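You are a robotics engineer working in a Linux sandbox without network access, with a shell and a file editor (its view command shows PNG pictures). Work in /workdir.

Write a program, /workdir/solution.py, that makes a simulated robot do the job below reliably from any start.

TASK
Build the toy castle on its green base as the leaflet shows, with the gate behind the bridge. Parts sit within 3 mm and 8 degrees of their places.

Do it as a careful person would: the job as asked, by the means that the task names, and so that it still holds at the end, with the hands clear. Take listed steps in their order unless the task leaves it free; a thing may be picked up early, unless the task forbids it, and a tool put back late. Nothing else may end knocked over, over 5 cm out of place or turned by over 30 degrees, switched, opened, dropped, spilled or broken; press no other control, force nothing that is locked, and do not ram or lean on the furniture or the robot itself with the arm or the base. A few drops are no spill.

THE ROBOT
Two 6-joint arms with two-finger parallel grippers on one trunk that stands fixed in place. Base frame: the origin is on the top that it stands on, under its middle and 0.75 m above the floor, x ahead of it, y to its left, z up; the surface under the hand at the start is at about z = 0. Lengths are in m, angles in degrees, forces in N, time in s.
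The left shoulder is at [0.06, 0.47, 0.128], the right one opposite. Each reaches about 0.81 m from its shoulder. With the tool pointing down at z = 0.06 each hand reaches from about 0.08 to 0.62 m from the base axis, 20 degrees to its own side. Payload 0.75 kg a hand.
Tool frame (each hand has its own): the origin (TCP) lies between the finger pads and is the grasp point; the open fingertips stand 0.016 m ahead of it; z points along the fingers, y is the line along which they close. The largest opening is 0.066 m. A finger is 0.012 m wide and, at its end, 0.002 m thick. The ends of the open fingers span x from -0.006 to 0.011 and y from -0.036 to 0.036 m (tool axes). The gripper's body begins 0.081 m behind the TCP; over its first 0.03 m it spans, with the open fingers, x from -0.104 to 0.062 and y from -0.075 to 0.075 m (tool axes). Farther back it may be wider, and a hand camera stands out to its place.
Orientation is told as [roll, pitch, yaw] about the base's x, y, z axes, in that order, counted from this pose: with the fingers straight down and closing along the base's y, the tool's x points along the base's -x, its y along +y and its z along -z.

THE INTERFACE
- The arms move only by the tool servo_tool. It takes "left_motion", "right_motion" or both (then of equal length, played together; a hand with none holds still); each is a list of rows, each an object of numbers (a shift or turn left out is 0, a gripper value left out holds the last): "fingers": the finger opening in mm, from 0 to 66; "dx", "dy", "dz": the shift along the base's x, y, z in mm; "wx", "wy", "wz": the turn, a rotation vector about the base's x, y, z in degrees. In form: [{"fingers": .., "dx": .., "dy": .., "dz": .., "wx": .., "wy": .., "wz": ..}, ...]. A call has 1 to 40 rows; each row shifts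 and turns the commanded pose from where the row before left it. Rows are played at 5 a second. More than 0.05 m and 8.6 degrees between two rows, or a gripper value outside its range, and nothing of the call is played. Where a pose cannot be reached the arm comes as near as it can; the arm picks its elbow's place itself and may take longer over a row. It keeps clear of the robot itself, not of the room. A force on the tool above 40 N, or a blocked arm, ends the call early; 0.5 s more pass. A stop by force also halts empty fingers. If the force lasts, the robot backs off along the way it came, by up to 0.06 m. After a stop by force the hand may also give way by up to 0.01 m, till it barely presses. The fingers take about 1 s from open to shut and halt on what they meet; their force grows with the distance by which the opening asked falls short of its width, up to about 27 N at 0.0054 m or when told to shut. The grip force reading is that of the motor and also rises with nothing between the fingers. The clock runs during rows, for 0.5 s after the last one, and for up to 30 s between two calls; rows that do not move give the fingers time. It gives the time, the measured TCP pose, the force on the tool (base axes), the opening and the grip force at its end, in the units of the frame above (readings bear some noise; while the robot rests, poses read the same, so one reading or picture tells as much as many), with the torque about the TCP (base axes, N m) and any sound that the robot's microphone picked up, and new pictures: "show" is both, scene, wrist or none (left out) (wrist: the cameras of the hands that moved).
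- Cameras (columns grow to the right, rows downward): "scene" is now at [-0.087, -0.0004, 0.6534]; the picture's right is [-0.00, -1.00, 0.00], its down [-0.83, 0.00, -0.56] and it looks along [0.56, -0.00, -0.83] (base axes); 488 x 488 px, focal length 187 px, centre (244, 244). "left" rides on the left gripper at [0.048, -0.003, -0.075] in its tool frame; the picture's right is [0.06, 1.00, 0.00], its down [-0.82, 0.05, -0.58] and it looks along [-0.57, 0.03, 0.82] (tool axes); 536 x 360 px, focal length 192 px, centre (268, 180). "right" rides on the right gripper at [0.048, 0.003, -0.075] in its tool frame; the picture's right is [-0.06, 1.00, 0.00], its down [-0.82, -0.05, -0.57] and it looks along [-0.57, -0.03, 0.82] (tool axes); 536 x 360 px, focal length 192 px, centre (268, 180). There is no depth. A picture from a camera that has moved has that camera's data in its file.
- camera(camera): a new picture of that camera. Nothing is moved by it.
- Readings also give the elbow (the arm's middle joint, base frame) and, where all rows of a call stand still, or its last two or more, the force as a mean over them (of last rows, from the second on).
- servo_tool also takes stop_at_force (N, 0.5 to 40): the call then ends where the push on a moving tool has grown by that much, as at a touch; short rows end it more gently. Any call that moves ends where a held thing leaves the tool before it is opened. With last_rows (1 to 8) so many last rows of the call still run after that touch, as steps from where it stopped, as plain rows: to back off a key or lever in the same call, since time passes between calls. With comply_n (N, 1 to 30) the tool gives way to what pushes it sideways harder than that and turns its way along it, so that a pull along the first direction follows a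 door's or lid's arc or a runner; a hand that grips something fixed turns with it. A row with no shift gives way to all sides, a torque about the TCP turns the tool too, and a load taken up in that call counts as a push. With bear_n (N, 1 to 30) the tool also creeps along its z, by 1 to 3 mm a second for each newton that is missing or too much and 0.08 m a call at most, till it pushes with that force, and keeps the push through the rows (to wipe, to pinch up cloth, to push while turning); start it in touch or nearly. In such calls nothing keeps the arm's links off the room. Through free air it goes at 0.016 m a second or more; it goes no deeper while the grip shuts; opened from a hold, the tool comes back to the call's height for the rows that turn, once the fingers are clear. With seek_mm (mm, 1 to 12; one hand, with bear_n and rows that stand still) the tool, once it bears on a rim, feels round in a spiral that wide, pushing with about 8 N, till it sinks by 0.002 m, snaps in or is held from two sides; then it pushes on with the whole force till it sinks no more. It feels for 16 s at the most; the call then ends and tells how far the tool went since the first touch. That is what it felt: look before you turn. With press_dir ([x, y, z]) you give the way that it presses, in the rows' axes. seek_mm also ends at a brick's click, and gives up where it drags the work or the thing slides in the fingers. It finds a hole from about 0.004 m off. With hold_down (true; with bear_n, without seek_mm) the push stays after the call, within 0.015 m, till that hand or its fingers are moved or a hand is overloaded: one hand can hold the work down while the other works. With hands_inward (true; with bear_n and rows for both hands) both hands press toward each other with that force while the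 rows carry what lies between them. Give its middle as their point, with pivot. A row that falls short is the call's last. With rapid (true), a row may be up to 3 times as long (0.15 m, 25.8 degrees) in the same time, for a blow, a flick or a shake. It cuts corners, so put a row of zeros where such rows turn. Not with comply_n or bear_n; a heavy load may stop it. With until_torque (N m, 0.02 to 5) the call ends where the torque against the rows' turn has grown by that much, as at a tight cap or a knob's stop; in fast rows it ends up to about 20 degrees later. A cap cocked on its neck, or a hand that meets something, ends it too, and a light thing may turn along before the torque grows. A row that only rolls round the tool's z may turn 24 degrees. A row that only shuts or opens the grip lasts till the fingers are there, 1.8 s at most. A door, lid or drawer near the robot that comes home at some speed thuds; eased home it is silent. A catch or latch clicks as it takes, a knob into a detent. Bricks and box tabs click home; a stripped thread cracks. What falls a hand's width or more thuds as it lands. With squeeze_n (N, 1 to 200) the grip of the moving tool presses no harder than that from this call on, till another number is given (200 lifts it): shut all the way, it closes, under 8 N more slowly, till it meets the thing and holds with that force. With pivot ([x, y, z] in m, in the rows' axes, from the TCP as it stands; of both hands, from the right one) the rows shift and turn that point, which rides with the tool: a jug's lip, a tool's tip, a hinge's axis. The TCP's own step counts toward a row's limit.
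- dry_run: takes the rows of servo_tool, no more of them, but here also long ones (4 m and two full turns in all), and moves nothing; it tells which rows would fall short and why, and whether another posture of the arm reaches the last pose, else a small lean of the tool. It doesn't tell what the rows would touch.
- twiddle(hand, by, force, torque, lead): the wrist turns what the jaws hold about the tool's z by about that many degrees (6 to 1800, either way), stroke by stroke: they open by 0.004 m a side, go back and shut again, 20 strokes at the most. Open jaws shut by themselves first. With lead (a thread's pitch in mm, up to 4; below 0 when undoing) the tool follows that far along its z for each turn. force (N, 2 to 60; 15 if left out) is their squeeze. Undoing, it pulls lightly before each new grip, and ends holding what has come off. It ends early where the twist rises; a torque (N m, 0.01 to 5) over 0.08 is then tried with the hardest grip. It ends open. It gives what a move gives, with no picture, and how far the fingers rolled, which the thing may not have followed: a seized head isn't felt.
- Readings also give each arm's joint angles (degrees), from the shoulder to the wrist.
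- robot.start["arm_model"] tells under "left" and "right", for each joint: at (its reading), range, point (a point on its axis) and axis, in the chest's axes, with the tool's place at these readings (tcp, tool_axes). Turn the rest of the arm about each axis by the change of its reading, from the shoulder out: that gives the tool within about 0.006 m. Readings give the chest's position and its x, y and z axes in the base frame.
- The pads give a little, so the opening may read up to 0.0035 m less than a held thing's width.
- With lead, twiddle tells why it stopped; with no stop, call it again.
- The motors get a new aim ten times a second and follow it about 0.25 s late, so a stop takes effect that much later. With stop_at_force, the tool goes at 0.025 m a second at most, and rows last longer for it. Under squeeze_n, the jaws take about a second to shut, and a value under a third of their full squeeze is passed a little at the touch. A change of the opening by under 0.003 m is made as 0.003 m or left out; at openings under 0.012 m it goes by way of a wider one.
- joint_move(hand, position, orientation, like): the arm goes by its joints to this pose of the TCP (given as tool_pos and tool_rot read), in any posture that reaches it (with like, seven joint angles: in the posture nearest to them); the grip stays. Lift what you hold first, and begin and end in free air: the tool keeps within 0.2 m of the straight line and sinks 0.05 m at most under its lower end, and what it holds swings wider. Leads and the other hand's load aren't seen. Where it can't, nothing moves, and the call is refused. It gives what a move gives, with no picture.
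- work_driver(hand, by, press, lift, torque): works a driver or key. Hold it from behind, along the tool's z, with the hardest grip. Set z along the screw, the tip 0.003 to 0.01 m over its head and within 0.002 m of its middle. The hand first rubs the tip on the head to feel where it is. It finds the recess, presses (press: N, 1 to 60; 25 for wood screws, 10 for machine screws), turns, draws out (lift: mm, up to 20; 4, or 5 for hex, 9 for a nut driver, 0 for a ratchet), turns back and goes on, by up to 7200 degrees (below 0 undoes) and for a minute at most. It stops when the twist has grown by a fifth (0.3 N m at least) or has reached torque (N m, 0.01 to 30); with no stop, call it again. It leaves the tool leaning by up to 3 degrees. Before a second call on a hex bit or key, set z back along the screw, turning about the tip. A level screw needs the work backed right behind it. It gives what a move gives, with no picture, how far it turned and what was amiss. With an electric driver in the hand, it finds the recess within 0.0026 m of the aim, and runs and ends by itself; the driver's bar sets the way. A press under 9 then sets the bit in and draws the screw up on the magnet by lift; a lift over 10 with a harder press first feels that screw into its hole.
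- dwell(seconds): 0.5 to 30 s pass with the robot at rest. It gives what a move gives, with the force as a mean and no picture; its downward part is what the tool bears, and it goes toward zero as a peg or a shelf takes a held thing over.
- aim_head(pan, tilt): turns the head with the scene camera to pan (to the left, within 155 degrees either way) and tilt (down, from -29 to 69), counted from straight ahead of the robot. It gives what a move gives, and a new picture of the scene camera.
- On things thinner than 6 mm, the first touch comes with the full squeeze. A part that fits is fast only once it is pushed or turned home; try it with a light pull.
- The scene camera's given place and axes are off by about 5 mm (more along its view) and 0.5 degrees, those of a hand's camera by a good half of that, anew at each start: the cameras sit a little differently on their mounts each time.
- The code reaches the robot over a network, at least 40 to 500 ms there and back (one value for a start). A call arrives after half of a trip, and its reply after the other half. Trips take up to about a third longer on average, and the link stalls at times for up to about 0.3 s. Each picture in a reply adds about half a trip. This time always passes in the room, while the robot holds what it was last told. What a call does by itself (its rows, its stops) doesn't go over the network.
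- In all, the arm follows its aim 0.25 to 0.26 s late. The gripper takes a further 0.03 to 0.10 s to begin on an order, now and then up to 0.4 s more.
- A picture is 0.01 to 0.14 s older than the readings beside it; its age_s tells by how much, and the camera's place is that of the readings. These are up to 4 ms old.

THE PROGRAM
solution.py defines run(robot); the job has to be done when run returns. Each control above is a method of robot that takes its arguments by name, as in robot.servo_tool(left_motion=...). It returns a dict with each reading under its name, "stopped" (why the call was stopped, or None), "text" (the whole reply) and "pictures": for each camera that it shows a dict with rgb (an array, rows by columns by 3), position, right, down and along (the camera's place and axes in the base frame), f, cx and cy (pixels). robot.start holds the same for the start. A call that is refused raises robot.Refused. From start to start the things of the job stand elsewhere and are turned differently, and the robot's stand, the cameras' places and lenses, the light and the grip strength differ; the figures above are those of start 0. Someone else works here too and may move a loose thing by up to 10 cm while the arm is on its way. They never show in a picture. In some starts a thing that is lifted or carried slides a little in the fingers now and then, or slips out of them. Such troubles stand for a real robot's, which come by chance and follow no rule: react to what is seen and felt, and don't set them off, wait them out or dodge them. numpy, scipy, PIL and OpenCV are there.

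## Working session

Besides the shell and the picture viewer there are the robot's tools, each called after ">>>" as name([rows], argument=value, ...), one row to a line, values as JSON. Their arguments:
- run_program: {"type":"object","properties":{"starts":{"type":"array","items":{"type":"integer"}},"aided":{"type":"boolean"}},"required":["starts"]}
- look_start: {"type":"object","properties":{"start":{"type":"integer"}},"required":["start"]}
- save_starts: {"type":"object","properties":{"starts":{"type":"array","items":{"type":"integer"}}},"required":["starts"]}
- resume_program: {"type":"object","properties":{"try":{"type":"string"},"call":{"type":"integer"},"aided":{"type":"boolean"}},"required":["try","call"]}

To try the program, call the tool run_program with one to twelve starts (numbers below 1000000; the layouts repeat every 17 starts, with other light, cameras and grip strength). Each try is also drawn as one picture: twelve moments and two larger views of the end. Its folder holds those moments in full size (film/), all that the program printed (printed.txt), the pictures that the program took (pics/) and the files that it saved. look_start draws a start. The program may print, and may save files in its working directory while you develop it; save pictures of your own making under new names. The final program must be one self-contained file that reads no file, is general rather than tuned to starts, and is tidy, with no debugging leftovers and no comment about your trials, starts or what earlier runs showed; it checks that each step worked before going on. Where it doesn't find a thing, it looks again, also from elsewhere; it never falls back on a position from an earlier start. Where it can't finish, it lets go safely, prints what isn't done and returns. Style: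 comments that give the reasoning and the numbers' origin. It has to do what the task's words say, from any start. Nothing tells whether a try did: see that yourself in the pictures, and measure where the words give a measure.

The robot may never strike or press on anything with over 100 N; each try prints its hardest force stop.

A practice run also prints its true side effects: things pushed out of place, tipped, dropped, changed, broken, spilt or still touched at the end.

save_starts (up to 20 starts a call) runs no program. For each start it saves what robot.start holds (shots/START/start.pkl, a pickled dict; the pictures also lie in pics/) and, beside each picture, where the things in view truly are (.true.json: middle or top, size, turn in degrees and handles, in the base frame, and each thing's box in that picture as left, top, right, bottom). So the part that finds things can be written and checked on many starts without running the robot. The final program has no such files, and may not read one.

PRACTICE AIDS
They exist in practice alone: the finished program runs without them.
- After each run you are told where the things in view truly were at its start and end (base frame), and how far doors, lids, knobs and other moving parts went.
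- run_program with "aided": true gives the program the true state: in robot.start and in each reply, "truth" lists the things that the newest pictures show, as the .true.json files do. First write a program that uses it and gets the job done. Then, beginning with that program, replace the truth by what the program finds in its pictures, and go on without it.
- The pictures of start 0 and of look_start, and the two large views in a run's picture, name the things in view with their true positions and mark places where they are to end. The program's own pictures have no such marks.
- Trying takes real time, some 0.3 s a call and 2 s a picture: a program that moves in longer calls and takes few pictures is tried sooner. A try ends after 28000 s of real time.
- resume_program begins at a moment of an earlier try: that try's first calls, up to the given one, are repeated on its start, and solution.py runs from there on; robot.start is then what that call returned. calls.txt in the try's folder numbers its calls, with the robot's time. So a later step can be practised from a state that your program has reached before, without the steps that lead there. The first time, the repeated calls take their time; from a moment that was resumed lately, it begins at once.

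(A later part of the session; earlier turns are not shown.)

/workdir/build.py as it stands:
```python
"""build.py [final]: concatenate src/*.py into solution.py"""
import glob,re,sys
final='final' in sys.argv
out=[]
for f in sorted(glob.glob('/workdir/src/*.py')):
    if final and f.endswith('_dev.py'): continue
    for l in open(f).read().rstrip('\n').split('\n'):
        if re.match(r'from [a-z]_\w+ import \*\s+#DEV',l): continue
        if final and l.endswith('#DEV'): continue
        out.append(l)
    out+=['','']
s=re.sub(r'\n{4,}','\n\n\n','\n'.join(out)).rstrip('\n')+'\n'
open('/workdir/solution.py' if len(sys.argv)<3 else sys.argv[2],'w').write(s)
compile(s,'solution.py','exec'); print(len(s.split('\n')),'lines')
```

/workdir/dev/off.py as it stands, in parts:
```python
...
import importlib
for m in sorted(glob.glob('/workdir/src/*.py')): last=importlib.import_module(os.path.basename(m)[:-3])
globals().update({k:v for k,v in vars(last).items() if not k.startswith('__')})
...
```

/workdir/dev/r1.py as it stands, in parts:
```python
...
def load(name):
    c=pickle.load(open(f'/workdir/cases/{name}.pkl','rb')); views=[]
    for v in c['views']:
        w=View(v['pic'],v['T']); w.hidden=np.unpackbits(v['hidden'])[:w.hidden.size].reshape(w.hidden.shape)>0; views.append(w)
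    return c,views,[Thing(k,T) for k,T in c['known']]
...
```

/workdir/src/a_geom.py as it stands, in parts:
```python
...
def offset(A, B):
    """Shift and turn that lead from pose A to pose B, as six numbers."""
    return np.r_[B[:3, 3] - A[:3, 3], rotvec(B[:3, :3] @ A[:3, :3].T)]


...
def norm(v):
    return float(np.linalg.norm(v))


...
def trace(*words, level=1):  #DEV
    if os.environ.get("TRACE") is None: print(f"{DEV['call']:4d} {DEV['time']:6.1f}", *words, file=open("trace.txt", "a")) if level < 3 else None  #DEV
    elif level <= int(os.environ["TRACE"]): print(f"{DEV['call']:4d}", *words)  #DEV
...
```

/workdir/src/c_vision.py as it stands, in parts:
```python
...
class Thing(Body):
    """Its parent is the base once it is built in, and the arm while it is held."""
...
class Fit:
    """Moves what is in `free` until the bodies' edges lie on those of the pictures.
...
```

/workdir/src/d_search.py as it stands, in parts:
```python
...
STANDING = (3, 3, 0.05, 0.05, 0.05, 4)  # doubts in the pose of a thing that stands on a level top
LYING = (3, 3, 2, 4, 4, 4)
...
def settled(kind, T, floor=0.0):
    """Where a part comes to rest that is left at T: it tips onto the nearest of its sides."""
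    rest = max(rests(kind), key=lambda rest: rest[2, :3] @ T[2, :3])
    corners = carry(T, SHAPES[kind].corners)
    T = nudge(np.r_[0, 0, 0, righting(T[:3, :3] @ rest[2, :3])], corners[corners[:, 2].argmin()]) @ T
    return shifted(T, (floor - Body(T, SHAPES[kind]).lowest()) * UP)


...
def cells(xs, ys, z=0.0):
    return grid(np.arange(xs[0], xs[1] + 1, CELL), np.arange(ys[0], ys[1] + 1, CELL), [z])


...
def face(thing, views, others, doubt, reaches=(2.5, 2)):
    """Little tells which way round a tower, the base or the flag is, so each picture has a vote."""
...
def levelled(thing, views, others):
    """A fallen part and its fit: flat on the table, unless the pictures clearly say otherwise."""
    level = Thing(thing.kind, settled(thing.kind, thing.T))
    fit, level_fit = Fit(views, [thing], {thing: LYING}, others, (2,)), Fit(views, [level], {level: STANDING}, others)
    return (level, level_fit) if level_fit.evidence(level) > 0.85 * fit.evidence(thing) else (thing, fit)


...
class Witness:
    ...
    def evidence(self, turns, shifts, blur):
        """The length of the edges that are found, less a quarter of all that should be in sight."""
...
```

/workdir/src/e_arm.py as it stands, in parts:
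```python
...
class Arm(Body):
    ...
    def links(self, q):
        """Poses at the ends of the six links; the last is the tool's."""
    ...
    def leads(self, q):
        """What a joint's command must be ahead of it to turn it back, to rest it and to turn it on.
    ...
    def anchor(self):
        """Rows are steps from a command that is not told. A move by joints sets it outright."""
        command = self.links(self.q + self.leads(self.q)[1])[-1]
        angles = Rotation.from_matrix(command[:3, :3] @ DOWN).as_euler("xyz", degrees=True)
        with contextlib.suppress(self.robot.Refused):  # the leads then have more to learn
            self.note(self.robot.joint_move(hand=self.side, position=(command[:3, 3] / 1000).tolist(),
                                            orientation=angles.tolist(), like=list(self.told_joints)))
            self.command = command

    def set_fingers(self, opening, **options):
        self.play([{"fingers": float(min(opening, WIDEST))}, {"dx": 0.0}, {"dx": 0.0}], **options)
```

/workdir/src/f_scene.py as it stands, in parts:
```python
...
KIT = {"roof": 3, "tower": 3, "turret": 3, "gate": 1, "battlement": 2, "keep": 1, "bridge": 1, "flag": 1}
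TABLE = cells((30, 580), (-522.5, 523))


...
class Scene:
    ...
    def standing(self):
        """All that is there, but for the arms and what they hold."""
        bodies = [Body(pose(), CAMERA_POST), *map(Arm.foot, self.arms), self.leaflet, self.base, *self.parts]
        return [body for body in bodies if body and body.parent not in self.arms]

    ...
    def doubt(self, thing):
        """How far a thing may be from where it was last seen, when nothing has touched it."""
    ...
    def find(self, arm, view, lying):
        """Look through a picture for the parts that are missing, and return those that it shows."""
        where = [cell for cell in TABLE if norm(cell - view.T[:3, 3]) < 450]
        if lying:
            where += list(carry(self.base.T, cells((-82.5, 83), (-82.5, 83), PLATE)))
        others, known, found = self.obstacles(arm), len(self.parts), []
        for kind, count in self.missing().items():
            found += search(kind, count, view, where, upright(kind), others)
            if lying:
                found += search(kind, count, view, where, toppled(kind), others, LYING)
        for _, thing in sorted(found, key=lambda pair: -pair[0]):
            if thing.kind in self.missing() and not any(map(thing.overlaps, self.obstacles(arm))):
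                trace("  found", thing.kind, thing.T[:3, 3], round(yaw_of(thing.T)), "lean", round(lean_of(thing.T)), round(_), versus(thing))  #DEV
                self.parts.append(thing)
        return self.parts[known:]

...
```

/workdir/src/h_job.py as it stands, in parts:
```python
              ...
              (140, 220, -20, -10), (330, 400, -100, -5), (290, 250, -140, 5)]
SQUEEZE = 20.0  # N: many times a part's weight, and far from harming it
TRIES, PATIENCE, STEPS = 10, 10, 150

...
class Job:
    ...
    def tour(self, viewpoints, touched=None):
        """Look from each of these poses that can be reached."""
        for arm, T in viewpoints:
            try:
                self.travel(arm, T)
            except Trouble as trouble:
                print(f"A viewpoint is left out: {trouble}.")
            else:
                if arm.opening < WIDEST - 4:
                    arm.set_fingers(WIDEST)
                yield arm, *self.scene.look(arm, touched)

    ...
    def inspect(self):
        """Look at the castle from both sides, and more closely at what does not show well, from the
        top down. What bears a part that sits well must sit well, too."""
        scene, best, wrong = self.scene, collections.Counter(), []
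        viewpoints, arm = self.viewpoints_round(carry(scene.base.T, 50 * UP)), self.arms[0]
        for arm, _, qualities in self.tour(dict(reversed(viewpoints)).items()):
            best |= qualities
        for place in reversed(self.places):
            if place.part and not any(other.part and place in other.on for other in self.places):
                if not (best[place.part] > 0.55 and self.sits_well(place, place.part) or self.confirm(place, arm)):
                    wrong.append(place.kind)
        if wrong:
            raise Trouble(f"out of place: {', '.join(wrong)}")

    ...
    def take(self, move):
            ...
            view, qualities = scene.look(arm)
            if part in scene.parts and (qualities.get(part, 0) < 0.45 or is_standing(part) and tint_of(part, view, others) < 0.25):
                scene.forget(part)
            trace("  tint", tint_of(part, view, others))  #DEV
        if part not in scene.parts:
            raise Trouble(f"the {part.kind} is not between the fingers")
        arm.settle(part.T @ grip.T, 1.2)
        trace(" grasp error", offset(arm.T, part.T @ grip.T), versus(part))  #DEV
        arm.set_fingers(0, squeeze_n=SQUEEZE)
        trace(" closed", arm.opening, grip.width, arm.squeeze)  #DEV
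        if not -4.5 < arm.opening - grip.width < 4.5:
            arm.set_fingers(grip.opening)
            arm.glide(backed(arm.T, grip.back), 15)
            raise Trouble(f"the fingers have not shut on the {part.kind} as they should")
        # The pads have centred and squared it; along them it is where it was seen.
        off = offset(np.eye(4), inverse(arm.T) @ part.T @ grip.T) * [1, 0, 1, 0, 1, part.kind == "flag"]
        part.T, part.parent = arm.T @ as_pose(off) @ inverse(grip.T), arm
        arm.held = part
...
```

```bash
cd /workdir && cat > dev/f2.py <<'E'
import pickle, numpy as np
d=pickle.load(open('/workdir/tmp/facing.pkl','rb'))
dist=np.array([x[2] for x in d]); R=np.array([x[3] for x in d],float)
ev=R[...,0]-0.45*R[...,1]
m=ev[:,0]-ev[:,1:].max(1)
for lo,hi in ((0,130),(130,200),(200,260),(260,320),(320,400),(400,600)):
    k=(dist>=lo)&(dist<hi)
    if k.any(): print(lo,hi,k.sum(),'wrong',(m[k]<0).sum(),np.percentile(m[k],[0,10,50,90]).round())
for i in np.argsort(m)[:14]:
    print(d[i][0],d[i][1],round(dist[i]),ev[i].round(),(R[i,:,0]/R[i,:,1]).round(2),R[i,:,1].round())
print()
for i in np.flatnonzero(dist<200)[:60]:
    print(d[i][0],d[i][1],round(dist[i]),ev[i].round(),(R[i,:,0]/R[i,:,1]).round(2)[0],R[i,0,1].round())
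E
python dev/f2.py; cat dev/v2.py
```

```text
0 130 30 wrong 1 [-12.  22.  94. 154.]
130 200 48 wrong 6 [-32.  -0.  29.  68.]
200 260 17 wrong 2 [-3. -0. 10. 24.]
260 320 107 wrong 18 [-19.  -3.   7.  17.]
320 400 57 wrong 16 [-19.  -3.   7.  19.]
400 600 15 wrong 2 [-3. -1.  4. 19.]
012_start4 66 131 [254. 254. 136.  48. 160. 286.] [0.88 0.88 0.59 0.5  0.71 0.87] [595. 595. 957. 972. 616. 678.]
020_start11 148 295 [19. 25. 28. 39. 23. 12.] [0.54 0.56 0.57 0.63 0.55 0.5 ] [215. 228. 235. 213. 243. 244.]
020_start11 15 324 [ 92.  78.  49.  50.  91. 111.] [0.72 0.65 0.57 0.57 0.63 0.7 ] [344. 397. 425. 413. 519. 443.]
016_start6 15 333 [57. 59. 38. 32. 56. 74.] [0.74 0.7  0.59 0.58 0.68 0.77] [197. 234. 276. 252. 240. 229.]
020_start16 169 299 [41. 29. 10. 25. 54. 52.] [0.64 0.59 0.48 0.52 0.72 0.7 ] [216. 206. 341. 339. 202. 211.]
018_start10 115 101 [-61. -49. -67. -49. -77. -85.] [0.4  0.41 0.39 0.4  0.38 0.38] [1337. 1215. 1079. 1023. 1091. 1197.]
012_start4 30 308 [76. 87. 49. 41. 72. 75.] [0.73 0.69 0.56 0.58 0.73 0.73] [275. 358. 441. 319. 259. 267.]
020_start16 87 299 [52. 23.  7. 37. 56. 64.] [0.69 0.56 0.48 0.59 0.73 0.76] [214. 207. 266. 261. 199. 208.]
020_start11 30 363 [42. 39. 26. 33. 53. 40.] [0.72 0.72 0.61 0.64 0.75 0.7 ] [154. 146. 166. 174. 173. 160.]
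010_start0 27 315 [35. 45. 34. 26. 21. 20.] [0.65 0.71 0.66 0.61 0.57 0.55] [181. 169. 167. 163. 183. 207.]
020_start16 93 297 [36.  5. 22. 44. 29. 29.] [0.63 0.46 0.52 0.68 0.59 0.59] [199. 315. 310. 194. 203. 203.]
016_start6 27 327 [25. 30. 17. 30. 32. 22.] [0.57 0.6  0.54 0.61 0.59 0.55] [210. 203. 196. 189. 230. 218.]
020_start11 151 298 [75. 37. 37. 58. 70. 82.] [0.76 0.62 0.61 0.7  0.8  0.8 ] [243. 223. 227. 231. 203. 237.]
015_start9 15 396 [ 97.  68.  54.  70.  95. 103.] [0.78 0.68 0.62 0.68 0.79 0.8 ] [291. 295. 313. 301. 284. 299.]

010_start0 62 155 [318. 257. 189. 204. 164. 222.] 0.77 1006.0
010_start0 64 102 [555. 387. 235. 261. 262. 437.] 0.78 1659.0
010_start0 85 154 [350. 284. 203. 247. 214. 269.] 0.8 1014.0
010_start0 87 174 [110. 112.  97.  88.  96. 105.] 0.82 294.0
010_start0 87 101 [544. 358. 221. 252. 268. 439.] 0.78 1659.0
010_start0 121 156 [274. 252. 178. 116. 165. 251.] 0.81 755.0
010_start0 123 103 [353. 325. 202.  29. 188. 330.] 0.8 1020.0
012_start2 66 155 [331. 251. 194. 228. 198. 233.] 0.78 990.0
012_start2 68 101 [513. 317. 176. 211. 238. 413.] 0.76 1668.0
012_start2 94 153 [195. 156. 116. 154. 121. 138.] 0.65 962.0
012_start2 96 101 [478. 360. 220. 238. 221. 334.] 0.76 1547.0
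012_start2 123 153 [254. 213. 154.  85. 131. 213.] 0.79 740.0
012_start2 125 104 [302. 274. 107. -84. 106. 276.] 0.75 993.0
012_start4 64 170 [442. 373. 237. 303. 445. 440.] 0.92 951.0
012_start4 64 155 [346. 246. 192. 225. 202. 273.] 0.8 984.0
012_start4 66 131 [254. 254. 136.  48. 160. 286.] 0.88 595.0
012_start4 66 103 [565. 412. 249. 274. 244. 366.] 0.8 1626.0
012_start4 91 156 [135.  85.  45.  80.  62.  74.] 0.63 741.0
012_start4 93 104 [399. 334. 253. 275. 268. 315.] 0.75 1347.0
012_start4 121 155 [246. 218. 145.  89. 141. 211.] 0.79 721.0
012_start4 123 104 [329. 303. 134. -47. 116. 289.] 0.78 1001.0
015_start3 66 162 [240. 172. 137. 170. 134. 167.] 0.71 922.0
015_start3 68 107 [562. 380. 271. 301. 275. 422.] 0.82 1539.0
015_start3 97 171 [149. 130. 130. 130.  60.  84.] 0.82 397.0
015_start3 97 160 [235. 175. 155. 190. 158. 169.] 0.71 895.0
015_start3 99 108 [355. 207. 109. 133. 127. 244.] 0.7 1410.0
015_start3 128 163 [262. 244. 177. 103. 155. 238.] 0.83 688.0
015_start3 130 111 [331. 315. 170.  46. 192. 309.] 0.8 935.0
015_start8 65 156 [157. 122.  75.  85.  71. 103.] 0.63 869.0
015_start8 67 173 [202.  77.  12.  93. 102. 121.] 0.77 626.0
015_start8 67 106 [287. 236. 162. 166. 143. 196.] 0.67 1311.0
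015_start8 94 161 [311. 221. 171. 213. 186. 219.] 0.78 931.0
015_start8 96 170 [82. 62. 32. 55. 68. 81.] 0.88 191.0
015_start8 96 106 [500. 376. 238. 265. 234. 348.] 0.77 1574.0
015_start8 125 160 [262. 239. 155. 101. 160. 239.] 0.82 700.0
015_start8 127 109 [349. 315. 186.  31. 184. 324.] 0.82 955.0
015_start9 65 171 [ 54.  54.  54.  32. -20.  -2.] 0.58 422.0
015_start9 65 160 [284. 254. 220. 249. 220. 244.] 0.75 938.0
015_start9 67 104 [579. 380. 250. 286. 260. 434.] 0.81 1608.0
015_start9 92 157 [245. 197. 155. 193. 160. 188.] 0.72 914.0
015_start9 94 197 [121. 111.   9. -42.  61. 121.] 0.97 231.0
015_start9 94 107 [493. 331. 196. 214. 224. 330.] 0.79 1466.0
015_start9 121 159 [246. 228. 156. 129. 162. 222.] 0.8 699.0
015_start9 123 106 [442. 430. 301. 138. 279. 410.] 0.91 971.0
016_start6 65 168 [352. 307. 219. 219. 219. 263.] 0.8 1001.0
016_start6 65 154 [250. 196. 116. 142.  97. 160.] 0.7 1011.0
016_start6 67 130 [166.  95. -10. -10. -11.  66.] 0.89 373.0
016_start6 67 99 [537. 323. 173. 200. 221. 364.] 0.77 1688.0
017_start7 65 158 [321. 258. 190. 229. 185. 236.] 0.78 962.0
018_start10 65 197 [142.  69. -14.  31.  67.  89.] 0.89 323.0
018_start10 65 156 [274. 204. 156. 183. 153. 204.] 0.73 982.0
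018_start10 65 172 [354. 322. 218. 242. 343. 353.] 0.83 920.0
018_start10 89 194 [126.  62.   4.  48.  75.  98.] 0.86 309.0
018_start10 89 156 [215. 159. 153. 192. 167. 195.] 0.67 967.0
018_start10 89 176 [348. 308. 185. 223. 342. 343.] 0.87 829.0
018_start10 91 152 [122.  61.   8.  52.  81.  95.] 0.94 251.0
018_start10 91 103 [365. 269. 202. 209. 208. 292.] 0.7 1488.0
018_start10 91 136 [ 149.    4. -174.   21.  148.  148.] 0.94 304.0
018_start10 113 155 [173. 112.  84. 110.  87. 115.] 0.69 728.0
018_start10 115 101 [-61. -49. -67. -49. -77. -85.] 0.4 1337.0
"""raw crops round a point: v2.py RUN x y z half call call ..."""
from off import *
from rl import *
r=sys.argv[1]; p=np.array(list(map(float,sys.argv[2:5]))); h=int(sys.argv[5]); ims=[]
for c in map(int,sys.argv[6:]):
    pic=list(rlog(r)[c][2]['pictures'].values())[0]; im=rgb(r,c); T=camera_pose(pic); l=carry(inverse(T),p); u,v=(np.array([pic['cx'],pic['cy']])+pic['f']*l[:2]/l[2]).astype(int)
    hh=int(h*pic['f']/l[2]); im=np.pad(im,((300,300),(300,300),(0,0)))[v+300-hh:v+300+hh,u+300-hh:u+300+hh]
    im=(255*(im/255)**0.7).astype('u1'); im=cv2.resize(im,(400,400),interpolation=cv2.INTER_CUBIC)[::-1,::-1].copy(); cv2.putText(im,str(c),(5,20),0,0.7,(255,0,0),2); ims.append(im)
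ld.sheet(ims,'/workdir/tmp/a.png',4)
```

```bash
cd /workdir && rm -rf old/src_ctx7 && cp -r src old/src_ctx7 && python - <<'E'
import re
def sub(f,a,b,n=1):
    p='/workdir/src/'+f; s=open(p).read(); assert s.count(a)>=1,(f,a); 
    if n==1: assert s.count(a)==1,(f,a,s.count(a))
    open(p,'w').write(s.replace(a,b))
# facing
sub('d_search.py','''    level = Thing(thing.kind, settled(thing.kind, thing.T))
    fit, level_fit = Fit([view], ''' if False else '''    level = Thing(thing.kind, settled(thing.kind, thing.T))
    fit, level_fit = Fit(views, [thing], {thing: LYING}, others, (2,)), Fit(views, [level], {level: STANDING}, others)
    return (level, level_fit) if level_fit.evidence(level) > 0.85 * fit.evidence(thing) else (thing, fit)
''','''    level = copy.copy(thing)
    level.T = settled(thing.kind, thing.T)
    fit = Fit(views, [thing], {thing: LYING}, others, (2,))
    level_fit = Fit(views, [level], {level: STANDING}, others)
    if norm(offset(thing.T, level.T)) < 4 or level_fit.evidence(level) > 0.85 * fit.evidence(thing):
        return level, level_fit
    return thing, fit
''')
# anchor
sub('e_arm.py','''        """Rows are steps from a command that is not told. A move by joints sets it outright."""
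        command = self.links(self.q + self.leads(self.q)[1])[-1]
''','''        """Rows are steps from a command that is not told. A move by joints sets it outright. A nearly
        straight elbow could flip over on its way, so that is bent to 20 degrees, with the hand kept level."""
        bend = max(0, 20 - self.q[2]) * np.array([0, -0.6, 1, 0, -0.4, 0])
        command = self.links(self.q + bend + self.leads(self.q)[1])[-1]
        like = self.told_joints + np.insert(bend, 2, 0)
''')
sub('e_arm.py','like=list(self.told_joints)','like=like.tolist()')
sub('h_job.py','''                print(f"A viewpoint is left out: {trouble}.")
''','''                print(f"A viewpoint is left out: {trouble}.")
                arm.anchor()
''')
# squeeze
sub('h_job.py','''SQUEEZE = 20.0  # N: many times a part's weight, and far from harming it
''','''
# N: many times a part's weight, and far from harming it. A roof is a wedge between the fingers,
# which a harder squeeze only drives out.
SQUEEZE = {**dict.fromkeys(KIT, 20.0), "roof": 9.0}
''')
sub('h_job.py','''        arm.set_fingers(0, squeeze_n=SQUEEZE)
        trace(" closed"''','''        arm.set_fingers(0, squeeze_n=SQUEEZE[part.kind])
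        trace(" closed"''')
sub('h_job.py','''        arm.set_fingers(0, squeeze_n=SQUEEZE)
        if arm.opening < 1:''','''        arm.set_fingers(0)
        if arm.opening < 1:''')
# cells
sub('f_scene.py','''TABLE = cells((30, 580), (-522.5, 523))
''','''NEARBY = cells((30, 580), (-522.5, 523))   # where the parts are laid out
AFAR = cells((-25, 800), (-687.5, 688))    # as far as a hand gets, for what has rolled away
''')
sub('f_scene.py','for cell in TABLE if','for cell in (AFAR if lying else NEARBY) if')
# inspect
sub('h_job.py','''        scene, best, wrong = self.scene, collections.Counter(), []
''','''        scene, best, views, wrong = self.scene, collections.Counter(), [], []
''')
sub('h_job.py','''        for arm, _, qualities in self.tour(dict(reversed(viewpoints)).items()):
            best |= qualities
''','''        for arm, view, qualities in self.tour(dict(reversed(viewpoints)).items()):
            best |= qualities
            views.append(view)
''')
sub('h_job.py','''                if not (best[place.part] > 0.55''','''                if place.kind == "tower":  # its slots may have been hidden from the hand that took it
                    face(place.part, views, scene.standing(), scene.doubt(place.part))
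                if not (best[place.part] > 0.55''')
E
grep -n "told_joints" src/*.py; python - <<'E'
import pickle
s=pickle.load(open('/workdir/shots/2/start.pkl','rb'))
print(s['left_joint angles'], s['left_tool_pos'], s['left_tool_rot'])
for j in s['arm_model']['left']['joints'] if 'joints' in s['arm_model']['left'] else [s['arm_model']['left']]: print(j)
E
cat dev/tr.sh; cat dev/rl.py
```

```text
src/e_arm.py:118:        self.told_joints = reply[f"{self.side}_joint angles"]
src/e_arm.py:250:        like = self.told_joints + np.insert(bend, 2, 0)
[64.4, 45.0, 0.0, 23.0, 0.0, 113.0, 64.1] [0.2888, -0.0071, 0.2107] [0.9, 0.4, -0.3]
{'at': [64.38, 45.0, 0.0, 23.01, 0.02, 112.99, 64.09], 'range': [[-175.0, 175.0], [-104.0, 70.0], [0.0, 0.0], [2.0, 178.0], [-175.0, 175.0], [-105.0, 126.0], [-175.0, 175.0]], 'point': [[0.06, 0.47, -0.048], [0.06, 0.47, 0.0], [0.06, 0.47, 0.0], [0.1699, 0.2408, 0.1701], [0.2501, 0.0736, 0.245], [0.2902, -0.0101, 0.2824], [0.2894, -0.0084, 0.1777]], 'axis': [[0.0, 0.0, -1.0], [0.9017, 0.4324, 0.0], [0.0, 0.0, 0.0], [0.9017, 0.4324, 0.0], [-0.401, 0.8361, -0.3744], [0.9017, 0.4323, -0.0004], [0.0079, -0.0155, 0.9998]], 'slides': [False, False, False, False, False, False, False], 'tcp': [0.2887, -0.007, 0.0827], 'tool_axes': [[-1.0, 0.0044, 0.0071], [0.0045, 0.9999, 0.0155], [-0.0071, 0.0155, -0.9999]]}
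#!/bin/bash
# short trace: tr.sh RUN
grep -E "MOVE|TROUBLE|DROP|FORGET|STUDY|ADOPT|recheck|closed|sits|barred|END|Error|found.*lean [1-9]" /workdir/runs/$1*/trace.txt | cut -c1-${2:-190}
"""run logs and offline replay"""
import sys; sys.path.insert(0,'/workdir/dev')
import pickle,cv2,glob,os,numpy as np,functools
def rundir(r): return glob.glob(f'/workdir/runs/{r}*' if isinstance(r,str) else f'/workdir/runs/{int(r):03d}_*')[0]
@functools.cache
def rlog(r): return pickle.load(open(rundir(r)+'/log.pkl','rb'))
@functools.cache
def picmap(r):
    fs=[f for f in sorted(glob.glob(rundir(r)+'/pics/*.png'),key=lambda f:int(os.path.basename(f).split('_')[0]))]
    ns=[n for n,(name,kw,rep) in enumerate(rlog(r)) if n and isinstance(rep,dict) and rep['pictures']]
    return dict(zip(ns[::-1],fs[::-1]))
def first(r):
    t=open(rundir(r)+'/trace.txt').readline().split()[0]; return int(t) if rlog(r)[0][2]['time_s']>1 else 0
def rgb(r,n): return cv2.imread(picmap(r)[n-first(r)])[:,:,::-1].copy()
class Done(BaseException): pass
class Replay:
    """returns the logged replies from call n on"""
    class Refused(Exception): pass
    def __init__(s,r,n=None,stop=10**9):
        s.r,s.L,s.k0=r,rlog(r),first(r); s.n=s.k0 if n is None else n; s.start=s.L[0][2]; s.stop=stop
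    def __getattr__(s,name):
        def call(**kw):
            import off
            if s.n>=s.stop or s.n+1-s.k0>=len(s.L): raise Done('end')
            nm,k,rep=s.L[s.n+1-s.k0]
            if nm!=name: raise Done(f'diverged at {s.n+1}: {name} vs {nm}')
            s.n+=1; off.DEV['call']=s.n
            if isinstance(rep,str): raise s.Refused(rep)
            rep=dict(rep); rep['pictures']={c:{**p,'rgb':rgb(s.r,s.n)} for c,p in rep['pictures'].items()}
            if 'truth' in rep and name=='camera': off.DEV['truth']=[off.truth_pose(t) for t in rep['truth'] if t['name'] in off.KIND]
            return rep
        return call
def replay(r,stop,hook=None):
    """the job as it was after call `stop`; hook(scene,arm,view,fit) runs after each look"""
    import off
    snaps=[f for f in sorted(glob.glob(rundir(r)+'/snaps/*.pkl')) if int(f[-8:-4])<stop]
    old=off.Scene.look
    def look(self,arm,*a,**k):
        out=old(self,arm,*a,**k)
        if hook: hook(self,arm,*out)
        return out
    off.Scene.look=look
    drops={int(l.split()[0]) for l in open(rundir(r)+'/trace.txt') if 'TEST DROP' in l}; plain=off.Arm.play
    def play(self,rows,**k):
        if off.DEV['call']+1 in drops:
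            plain(self,rows[:1]); plain(self,rows[:1]); raise off.Trouble('test drop')
        plain(self,rows,**k)
    off.Arm.play=play
    try:
        if snaps:
            R=Replay(r,int(snaps[-1][-8:-4]),stop); job=off.restore(snaps[-1],R); job.build(False)
        else:
            R=Replay(r,None,stop); job=off.Job(R); job.build()
    except Done as e: print(e)
    except off.Trouble as e: print('Trouble',e)
    finally: off.Scene.look=old; off.Arm.play=plain
    return job
```

```bash
cd /workdir && python build.py && ls runs | tail -5 && df -h . | tail -1 && du -sh runs
```

```text
2247 lines
020_start11
020_start16
021_start11
022_start11
022_start9
/dev/vda        252G  3.0G   79G   4% /
1.4G	runs
```

>>> run_program(starts=[19,22,28,33,18,20], aided=true)

```text
start 19: the program ran to its end; ended at 1325 s after 785 calls; force stops 0; side effects: none; picture: runs/023_start19/film.png
truly, at the start (base frame, m): castle base middle [0.369, 0.009, 0.013], turned -89.0 degrees; grey tower middle [0.154, 0.165, 0.035], turned -77.0 degrees; cream turret middle [0.311, 0.21, 0.035], turned -64.0 degrees; brown roof middle [0.319, -0.222, 0.05], turned -69.0 degrees; grey tower middle [0.166, 0.317, 0.035], turned 11.0 degrees; cream turret middle [0.294, 0.299, 0.035], turned -94.0 degrees; brown roof middle [0.323, -0.332, 0.05], turned -60.0 degrees; grey tower middle [0.249, 0.43, 0.035], turned 162.0 degrees; cream turret middle [0.369, 0.416, 0.035], turned -83.0 degrees; brown roof middle [0.419, -0.48, 0.05], turned -86.0 degrees; beige gate middle [0.116, -0.039, 0.029], turned -68.0 degrees; grey battlement middle [0.215, -0.291, 0.029], turned -58.0 degrees; grey battlement middle [0.135, -0.301, 0.029], turned -99.0 degrees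; white keep middle [0.459, 0.209, 0.07], turned -87.0 degrees; red flag middle [0.439, 0.282, 0.035], turned -123.0 degrees; brown bridge middle [0.422, -0.208, 0.009], turned -113.0 degrees
truly, at the end (base frame, m): castle base middle [0.369, 0.008, 0.013], turned -89.0 degrees; grey tower middle [0.327, 0.077, 0.047], turned -89.0 degrees; cream turret middle [0.454, 0.009, 0.109], turned 152.0 degrees; brown roof middle [0.329, -0.066, 0.169], turned -119.0 degrees; grey tower middle [0.451, 0.01, 0.047], turned 151.0 degrees; cream turret middle [0.329, -0.066, 0.109], turned -149.0 degrees; brown roof middle [0.454, 0.009, 0.169], turned -118.0 degrees; grey tower middle [0.331, -0.063, 0.047], turned 31.0 degrees; cream turret middle [0.326, 0.081, 0.109], turned -28.0 degrees; brown roof middle [0.326, 0.081, 0.169], turned -119.0 degrees; beige gate middle [0.328, 0.006, 0.041], turned -88.0 degrees; grey battlement middle [0.392, -0.028, 0.041], turned 31.0 degrees; grey battlement middle [0.39, 0.045, 0.041], turned -29.0 degrees; white keep middle [0.37, 0.008, 0.082], turned -148.0 degrees; red flag middle [0.37, 0.0, 0.175], turned -88.0 degrees; brown bridge middle [0.288, 0.007, 0.021], turned -89.0 degrees
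Trouble: things are not where they were, near the tower.
Trouble: the gate has slid too far in the fingers.
Trouble: stopped in row 6 (right hand): the held thing left the tool; the commanded pose is now the measured one.
The castle is built.

start 22: the program ran to its end; ended at 1411 s after 887 calls; force stops 0; side effects: none; picture: runs/023_start22/film.png
truly, at the start (base frame, m): castle base middle [0.342, 0.013, 0.013], turned -90.0 degrees; grey tower middle [0.152, 0.168, 0.035], turned -79.0 degrees; cream turret middle [0.283, 0.21, 0.035], turned -68.0 degrees; brown roof middle [0.323, -0.201, 0.05], turned -81.0 degrees; grey tower middle [0.177, 0.295, 0.035], turned 22.0 degrees; cream turret middle [0.334, 0.294, 0.035], turned -92.0 degrees; brown roof middle [0.436, -0.295, 0.05], turned -80.0 degrees; grey tower middle [0.257, 0.403, 0.035], turned 168.0 degrees; cream turret middle [0.393, 0.408, 0.035], turned -74.0 degrees; brown roof middle [0.395, -0.459, 0.05], turned -80.0 degrees; beige gate middle [0.11, -0.121, 0.029], turned -61.0 degrees; grey battlement middle [0.205, -0.306, 0.029], turned -90.0 degrees; grey battlement middle [0.261, -0.409, 0.029], turned -73.0 degrees; white keep middle [0.443, 0.207, 0.07], turned -81.0 degrees; red flag middle [0.414, 0.301, 0.035], turned -90.0 degrees; brown bridge middle [0.42, -0.182, 0.009], turned -90.0 degrees
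truly, at the end (base frame, m): castle base middle [0.343, 0.013, 0.013], turned -90.0 degrees; grey tower middle [0.302, 0.084, 0.047], turned -90.0 degrees; cream turret middle [0.299, -0.061, 0.109], turned -90.0 degrees; brown roof middle [0.298, -0.06, 0.169], turned 179.0 degrees; grey tower middle [0.423, 0.013, 0.047], turned 150.0 degrees; cream turret middle [0.301, 0.087, 0.109], turned 150.0 degrees; brown roof middle [0.301, 0.086, 0.169], turned -121.0 degrees; grey tower middle [0.302, -0.057, 0.047], turned 30.0 degrees; cream turret middle [0.427, 0.013, 0.109], turned -90.0 degrees; brown roof middle [0.427, 0.012, 0.169], turned -120.0 degrees; beige gate middle [0.299, 0.014, 0.041], turned 89.0 degrees; grey battlement middle [0.364, 0.05, 0.041], turned 149.0 degrees; grey battlement middle [0.363, -0.024, 0.041], turned -150.0 degrees; white keep middle [0.342, 0.014, 0.082], turned -150.0 degrees; red flag middle [0.343, 0.005, 0.175], turned -90.0 degrees; brown bridge middle [0.262, 0.014, 0.021], turned 90.0 degrees
Trouble: the gate has slid too far in the fingers.
A viewpoint is left out: the right arm would meet the robot.
Trouble: the right arm cannot reach that far.
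Trouble: the battlement has slid too far in the fingers.
Trouble: things are not where they were, near the roof.
The castle is built.

start 28: the program ran to its end; ended at 587 s after 391 calls; force stops 0; side effects: none; picture: runs/023_start28/film.png
truly, at the start (base frame, m): castle base middle [0.352, 0.013, 0.013], turned -90.0 degrees; grey tower middle [0.164, 0.116, 0.035], turned -65.0 degrees; cream turret middle [0.291, 0.215, 0.035], turned -61.0 degrees; brown roof middle [0.318, -0.212, 0.05], turned -55.0 degrees; grey tower middle [0.174, 0.275, 0.035], turned 50.0 degrees; cream turret middle [0.334, 0.316, 0.035], turned -103.0 degrees; brown roof middle [0.323, -0.332, 0.05], turned -60.0 degrees; grey tower middle [0.251, 0.438, 0.035], turned 147.0 degrees; cream turret middle [0.367, 0.421, 0.035], turned -79.0 degrees; brown roof middle [0.43, -0.465, 0.05], turned -32.0 degrees; beige gate middle [0.127, -0.137, 0.029], turned -56.0 degrees; grey battlement middle [0.224, -0.242, 0.029], turned -72.0 degrees; grey battlement middle [0.176, -0.357, 0.029], turned -68.0 degrees; white keep middle [0.419, 0.219, 0.07], turned -108.0 degrees; red flag middle [0.518, 0.254, 0.035], turned -63.0 degrees; brown bridge middle [0.466, -0.183, 0.009], turned -117.0 degrees
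truly, at the end (base frame, m): castle base middle [0.352, 0.013, 0.013], turned -90.0 degrees; grey tower middle [0.312, 0.084, 0.047], turned -90.0 degrees; cream turret middle [0.291, 0.215, 0.035], turned -61.0 degrees; brown roof middle [0.318, -0.212, 0.05], turned -55.0 degrees; grey tower middle [0.434, 0.014, 0.047], turned 150.0 degrees; cream turret middle [0.334, 0.316, 0.035], turned -103.0 degrees; brown roof middle [0.323, -0.332, 0.05], turned -60.0 degrees; grey tower middle [0.312, -0.057, 0.047], turned 30.0 degrees; cream turret middle [0.367, 0.421, 0.035], turned -79.0 degrees; brown roof middle [0.43, -0.465, 0.05], turned -32.0 degrees; beige gate middle [0.311, 0.014, 0.041], turned -91.0 degrees; grey battlement middle [0.374, -0.022, 0.041], turned -150.0 degrees; grey battlement middle [0.162, -0.199, 0.006], turned -56.0 degrees; white keep middle [0.419, 0.219, 0.07], turned -108.0 degrees; brown bridge middle [0.466, -0.183, 0.009], turned -117.0 degrees; leaflet middle [0.626, -0.022, 0.133], turned -91.0 degrees
Trouble: the fingers have not shut on the battlement as they should.
Traceback (most recent call last):
  File "solution.py", line 2241, in run
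    plain_run(robot)
    ~~~~~~~~~^^^^^^^
  File "solution.py", line 2142, in run
    Job(robot).build()
    ~~~~~~~~~~~~~~~~^^
  File "solution.py", line 2127, in build
    if not self.step(shaken):
           ~~~~~~~~~^^^^^^^^
  File "solution.py", line 2106, in step
    self.fill(place)
    ~~~~~~~~~^^^^^^^
  File "solution.py", line 2040, in fill
    move, direct = self.choose(place)
                   ~~~~~~~~~~~^^^^^^^
  File "solution.py", line 2020, in choose
    ends = [[Stand(scene, starts[0].part, self.seat(other) @ twin, other.entries[0] + 20)
                          ~~~~~~^^^
IndexError: list index out of range

start 33: the program ran to its end; ended at 883 s after 583 calls; force stops 0; side effects: none; picture: runs/023_start33/film.png
truly, at the start (base frame, m): castle base middle [0.326, 0.009, 0.013], turned -93.0 degrees; grey tower middle [0.22, 0.213, 0.035], turned -94.0 degrees; cream turret middle [0.336, 0.22, 0.035], turned -83.0 degrees; brown roof middle [0.328, -0.204, 0.05], turned -72.0 degrees; grey tower middle [0.169, 0.316, 0.035], turned 29.0 degrees; cream turret middle [0.329, 0.333, 0.035], turned -111.0 degrees; brown roof middle [0.3, -0.325, 0.05], turned -68.0 degrees; grey tower middle [0.246, 0.431, 0.035], turned 147.0 degrees; cream turret middle [0.475, 0.358, 0.035], turned -100.0 degrees; brown roof middle [0.393, -0.45, 0.05], turned -80.0 degrees; beige gate middle [0.166, -0.096, 0.029], turned -100.0 degrees; grey battlement middle [0.159, -0.272, 0.029], turned -55.0 degrees; grey battlement middle [0.203, -0.461, 0.029], turned -57.0 degrees; white keep middle [0.507, 0.149, 0.07], turned -97.0 degrees; red flag middle [0.43, 0.202, 0.035], turned -104.0 degrees; brown bridge middle [0.464, -0.197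, 0.009], turned -105.0 degrees
truly, at the end (base frame, m): castle base middle [0.326, 0.009, 0.013], turned -93.0 degrees; grey tower middle [0.289, 0.081, 0.047], turned -92.0 degrees; cream turret middle [0.28, -0.062, 0.109], turned -153.0 degrees; brown roof middle [0.28, -0.061, 0.169], turned -123.0 degrees; grey tower middle [0.283, -0.059, 0.047], turned 27.0 degrees; cream turret middle [0.287, 0.084, 0.109], turned 28.0 degrees; brown roof middle [0.287, 0.083, 0.169], turned -123.0 degrees; grey tower middle [0.407, 0.006, 0.047], turned 147.0 degrees; cream turret middle [0.411, 0.005, 0.109], turned -92.0 degrees; brown roof middle [0.411, 0.005, 0.169], turned -123.0 degrees; beige gate middle [0.285, 0.011, 0.041], turned -93.0 degrees; grey battlement middle [0.346, -0.029, 0.041], turned 27.0 degrees; grey battlement middle [0.349, 0.045, 0.041], turned -33.0 degrees; white keep middle [0.326, 0.009, 0.082], turned -93.0 degrees; red flag middle [0.326, 0.0, 0.175], turned -92.0 degrees; brown bridge middle [0.246, 0.013, 0.021], turned -92.0 degrees
The castle is built.

start 18: the program ran to its end; ended at 1053 s after 568 calls; force stops 0; side effects: none; picture: runs/023_start18/film.png
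truly, at the start (base frame, m): castle base middle [0.333, 0.0, 0.013], turned -90.0 degrees; grey tower middle [0.194, 0.204, 0.035], turned -106.0 degrees; cream turret middle [0.348, 0.205, 0.035], turned -110.0 degrees; brown roof middle [0.31, -0.217, 0.05], turned -66.0 degrees; grey tower middle [0.215, 0.3, 0.035], turned 36.0 degrees; cream turret middle [0.346, 0.325, 0.035], turned -92.0 degrees; brown roof middle [0.323, -0.332, 0.05], turned -60.0 degrees; grey tower middle [0.26, 0.408, 0.035], turned 176.0 degrees; cream turret middle [0.467, 0.43, 0.035], turned -111.0 degrees; brown roof middle [0.448, -0.309, 0.05], turned -72.0 degrees; beige gate middle [0.218, -0.185, 0.029], turned -76.0 degrees; grey battlement middle [0.157, -0.271, 0.029], turned -72.0 degrees; grey battlement middle [0.205, -0.428, 0.029], turned -74.0 degrees; white keep middle [0.433, 0.207, 0.07], turned -87.0 degrees; red flag middle [0.45, 0.271, 0.035], turned -70.0 degrees; brown bridge middle [0.409, -0.213, 0.009], turned -110.0 degrees
truly, at the end (base frame, m): castle base middle [0.333, 0.0, 0.013], turned -90.0 degrees; grey tower middle [0.292, 0.07, 0.047], turned -90.0 degrees; cream turret middle [0.418, -0.001, 0.109], turned -89.0 degrees; brown roof middle [0.291, -0.074, 0.169], turned -120.0 degrees; cream turret middle [0.29, 0.073, 0.109], turned -30.0 degrees; brown roof middle [0.29, 0.073, 0.169], turned -120.0 degrees; grey tower middle [0.293, -0.071, 0.047], turned 30.0 degrees; cream turret middle [0.291, -0.074, 0.109], turned 150.0 degrees; brown roof middle [0.417, -0.001, 0.169], turned -120.0 degrees; beige gate middle [0.291, 0.0, 0.041], turned -90.0 degrees; grey battlement middle [0.354, -0.037, 0.041], turned -150.0 degrees;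 grey battlement middle [0.354, 0.036, 0.041], turned -30.0 degrees; white keep middle [0.332, 0.0, 0.082], turned -90.0 degrees; red flag middle [0.332, -0.009, 0.175], turned -89.0 degrees; brown bridge middle [0.252, 0.0, 0.021], turned 90.0 degrees
The castle is built.

start 20: the program ran to its end; ended at 1401 s after 974 calls; force stops 0; side effects: none; picture: runs/023_start20/film.png
truly, at the start (base frame, m): castle base middle [0.321, 0.009, 0.013], turned -93.0 degrees; grey tower middle [0.12, 0.095, 0.035], turned -56.0 degrees; cream turret middle [0.244, 0.23, 0.035], turned -64.0 degrees; brown roof middle [0.316, -0.211, 0.05], turned -60.0 degrees; grey tower middle [0.138, 0.308, 0.035], turned 34.0 degrees; cream turret middle [0.337, 0.263, 0.035], turned -89.0 degrees; brown roof middle [0.307, -0.332, 0.05], turned -64.0 degrees; grey tower middle [0.25, 0.373, 0.035], turned 127.0 degrees; cream turret middle [0.378, 0.391, 0.035], turned -103.0 degrees; brown roof middle [0.427, -0.467, 0.05], turned -76.0 degrees; beige gate middle [0.144, -0.103, 0.029], turned -66.0 degrees; grey battlement middle [0.146, -0.233, 0.029], turned -96.0 degrees; grey battlement middle [0.2, -0.432, 0.029], turned -67.0 degrees; white keep middle [0.427, 0.209, 0.07], turned -85.0 degrees; red flag middle [0.496, 0.203, 0.035], turned -77.0 degrees; brown bridge middle [0.429, -0.197, 0.009], turned -92.0 degrees
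truly, at the end (base frame, m): castle base middle [0.321, 0.009, 0.013], turned -93.0 degrees; grey tower middle [0.402, 0.004, 0.047], turned 146.0 degrees; cream turret middle [0.406, 0.004, 0.109], turned 147.0 degrees; brown roof middle [0.274, -0.062, 0.169], turned -124.0 degrees; grey tower middle [0.284, 0.082, 0.047], turned -93.0 degrees; cream turret middle [0.274, -0.062, 0.109], turned -154.0 degrees; brown roof middle [0.283, 0.085, 0.169], turned -124.0 degrees; grey tower middle [0.277, -0.059, 0.047], turned 27.0 degrees; cream turret middle [0.283, 0.085, 0.109], turned 27.0 degrees; brown roof middle [0.405, 0.004, 0.169], turned 56.0 degrees; beige gate middle [0.278, 0.012, 0.041], turned -94.0 degrees; grey battlement middle [0.34, -0.029, 0.041], turned 26.0 degrees; grey battlement middle [0.345, 0.044, 0.041], turned 146.0 degrees; white keep middle [0.321, 0.009, 0.082], turned -153.0 degrees; red flag middle [0.321, 0.0, 0.175], turned -92.0 degrees; brown bridge middle [0.24, 0.014, 0.021], turned -93.0 degrees
Trouble: things are not where they were, near the tower.
Trouble: the right arm cannot reach that far.
Trouble: the battlement has slid too far in the fingers.
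Trouble: stopped in row 5 (right hand): the held thing left the tool; the commanded pose is now the measured one.
The castle is built.
```

```bash
cd /workdir && tail -45 runs/023_start28/trace.txt | cut -c1-220
```

```text
 363  544.5  look left moved [-0.69 -1.09  0.16  0.03  0.19 -0.36] base:0.81/344(1.4 7.2 0.0 | 0.8) towe:0.83/302 batt:0.84/450 roof:0.69/120
 363  544.5   tint 0.8721419270833334
 365  546.7  look left moved [-0.65  0.63 -0.32 -0.06 -0.17 -0.1 ] base:0.79/307(1.4 6.8 0.0 | 0.0) brid:0.67/101 batt:0.32/430 roof:0.80/102 roof:0.58/113
 365  546.7  look left moved [-0.39  0.51 -0.65 -0.04 -0.2  -0.1 ] base:0.80/306(1.3 6.7 0.0 | 0.0) brid:0.70/101 roof:0.81/102 roof:0.55/112
 365  546.7   recheck battlement [ 171.96 -159.33   -0.01] 0.32 -> 0.56 tint 0.85 [  6.45 -10.67   0.04  -0.03  -0.01   0.04]
 365  546.7   tint 0.8476349491401006
 366  549.0    settle [-0.78 -2.95  8.51 -1.17 -0.25 -0.43] drag [ 0.06 -0.3   0.92 -0.02 -0.55 -0.23] [-0.13  0.18  1.04 -0.05 -0.23 -0.04]
 367  550.3    settle [-1.06  0.61  1.16  0.03  0.03 -0.01] drag [ 0.02 -0.47  1.04 -0.02 -0.57 -0.24] [-0.14  0.15  1.16 -0.05 -0.23 -0.09]
 368  551.7    settle [-0.21 -1.84  5.85 -0.73 -0.24 -0.15] drag [-0.02 -0.67  1.03  0.02 -0.68 -0.22] [-0.15  0.11  1.09 -0.01 -0.25 -0.08]
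 369  553.1    settle [ 0.72 -0.52  1.84 -0.1   0.07  0.14] drag [ 0.02 -0.59  0.71  0.01 -0.48 -0.22] [-0.14  0.12  1.03 -0.05 -0.21 -0.09]
 370  554.4    settle [ 1.15 -1.63  2.79 -0.46 -0.11  0.04] drag [ 0.03 -0.58  0.41  0.03 -0.48 -0.21] [-0.1   0.17  0.97 -0.05 -0.2  -0.08]
 371  555.8    settle [ 0.63 -0.01  2.42 -0.15 -0.06  0.08] drag [ 0.03 -0.6   0.4   0.04 -0.47 -0.22] [-0.08  0.06  0.97 -0.02 -0.16 -0.1 ]
 371  555.8  grasp error [ 0.63 -0.01  2.42 -0.15 -0.06  0.08] (3.4 7.0 0.0 | -0.1)
 372  557.8  closed 0.0 11.8 1.4
 374  561.3 TROUBLE the fingers have not shut on the battlement as they should
 380  570.7 base [354.89  20.98   0.03] 0.08847142782015775 (2.9 8.0 0.0 | 0.1)
 384  576.7  look right moved [-0.29  1.45  0.51 -0.31 -0.05  0.  ] base:0.88/552(2.6 7.6 0.0 | -0.1) keep:0.66/227 towe:0.62/188 towe:0.61/288 towe:0.61/171 brid:0.82/329 batt:0.79/94 gate:0.72/124
 391  587.0  look left moved [ 1.1   0.37 -0.06  0.07  0.08  0.07] base:0.89/540(3.0 8.1 0.0 | 0.1) keep:0.80/805 towe:0.67/158 towe:0.60/119 towe:0.71/323 batt:0.20/134 batt:0.29/85 roof:0.77/73 gate:0.77/112
 391  587.0  look left moved [0.97 0.12 0.02 0.04 0.1  0.09] base:0.90/586(2.8 7.7 0.0 | 0.1) keep:0.80/802 towe:0.68/160 towe:0.56/129 towe:0.69/305 roof:0.70/73 gate:0.77/114
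 391  587.0   recheck battlement [ 178.4  -170.      0.03] 0.20 -> 0.00 tint 0.66 [0. 0. 0. 0. 0. 0.]
 391  587.0   FORGET battlement [ 178.4  -170.      0.03]
 391  587.0   sits battlement [ 1.08  1.31 -0.04  0.06  0.07  0.  ] (3.2 7.3 0.1 | 0.1) (2.8 7.7 0.0 | 0.1)
 391  587.0   sits gate [ 1.23  1.01 -0.15 -0.11 -0.01 -0.45] (2.6 7.7 -0.2 | 0.7) (2.8 7.7 0.0 | 0.1)
 391  587.0 Traceback (most recent call last):
  File "solution.py", line 2241, in run
    plain_run(robot)
    ~~~~~~~~~^^^^^^^
  File "solution.py", line 2142, in run
    Job(robot).build()
    ~~~~~~~~~~~~~~~~^^
  File "solution.py", line 2127, in build
    if not self.step(shaken):
           ~~~~~~~~~^^^^^^^^
  File "solution.py", line 2106, in step
    self.fill(place)
    ~~~~~~~~~^^^^^^^
  File "solution.py", line 2040, in fill
    move, direct = self.choose(place)
                   ~~~~~~~~~~~^^^^^^^
  File "solution.py", line 2020, in choose
    ends = [[Stand(scene, starts[0].part, self.seat(other) @ twin, other.entries[0] + 20)
                          ~~~~~~^^^
IndexError: list index out of range

 391  587.0 END cpu 56.823556204
```

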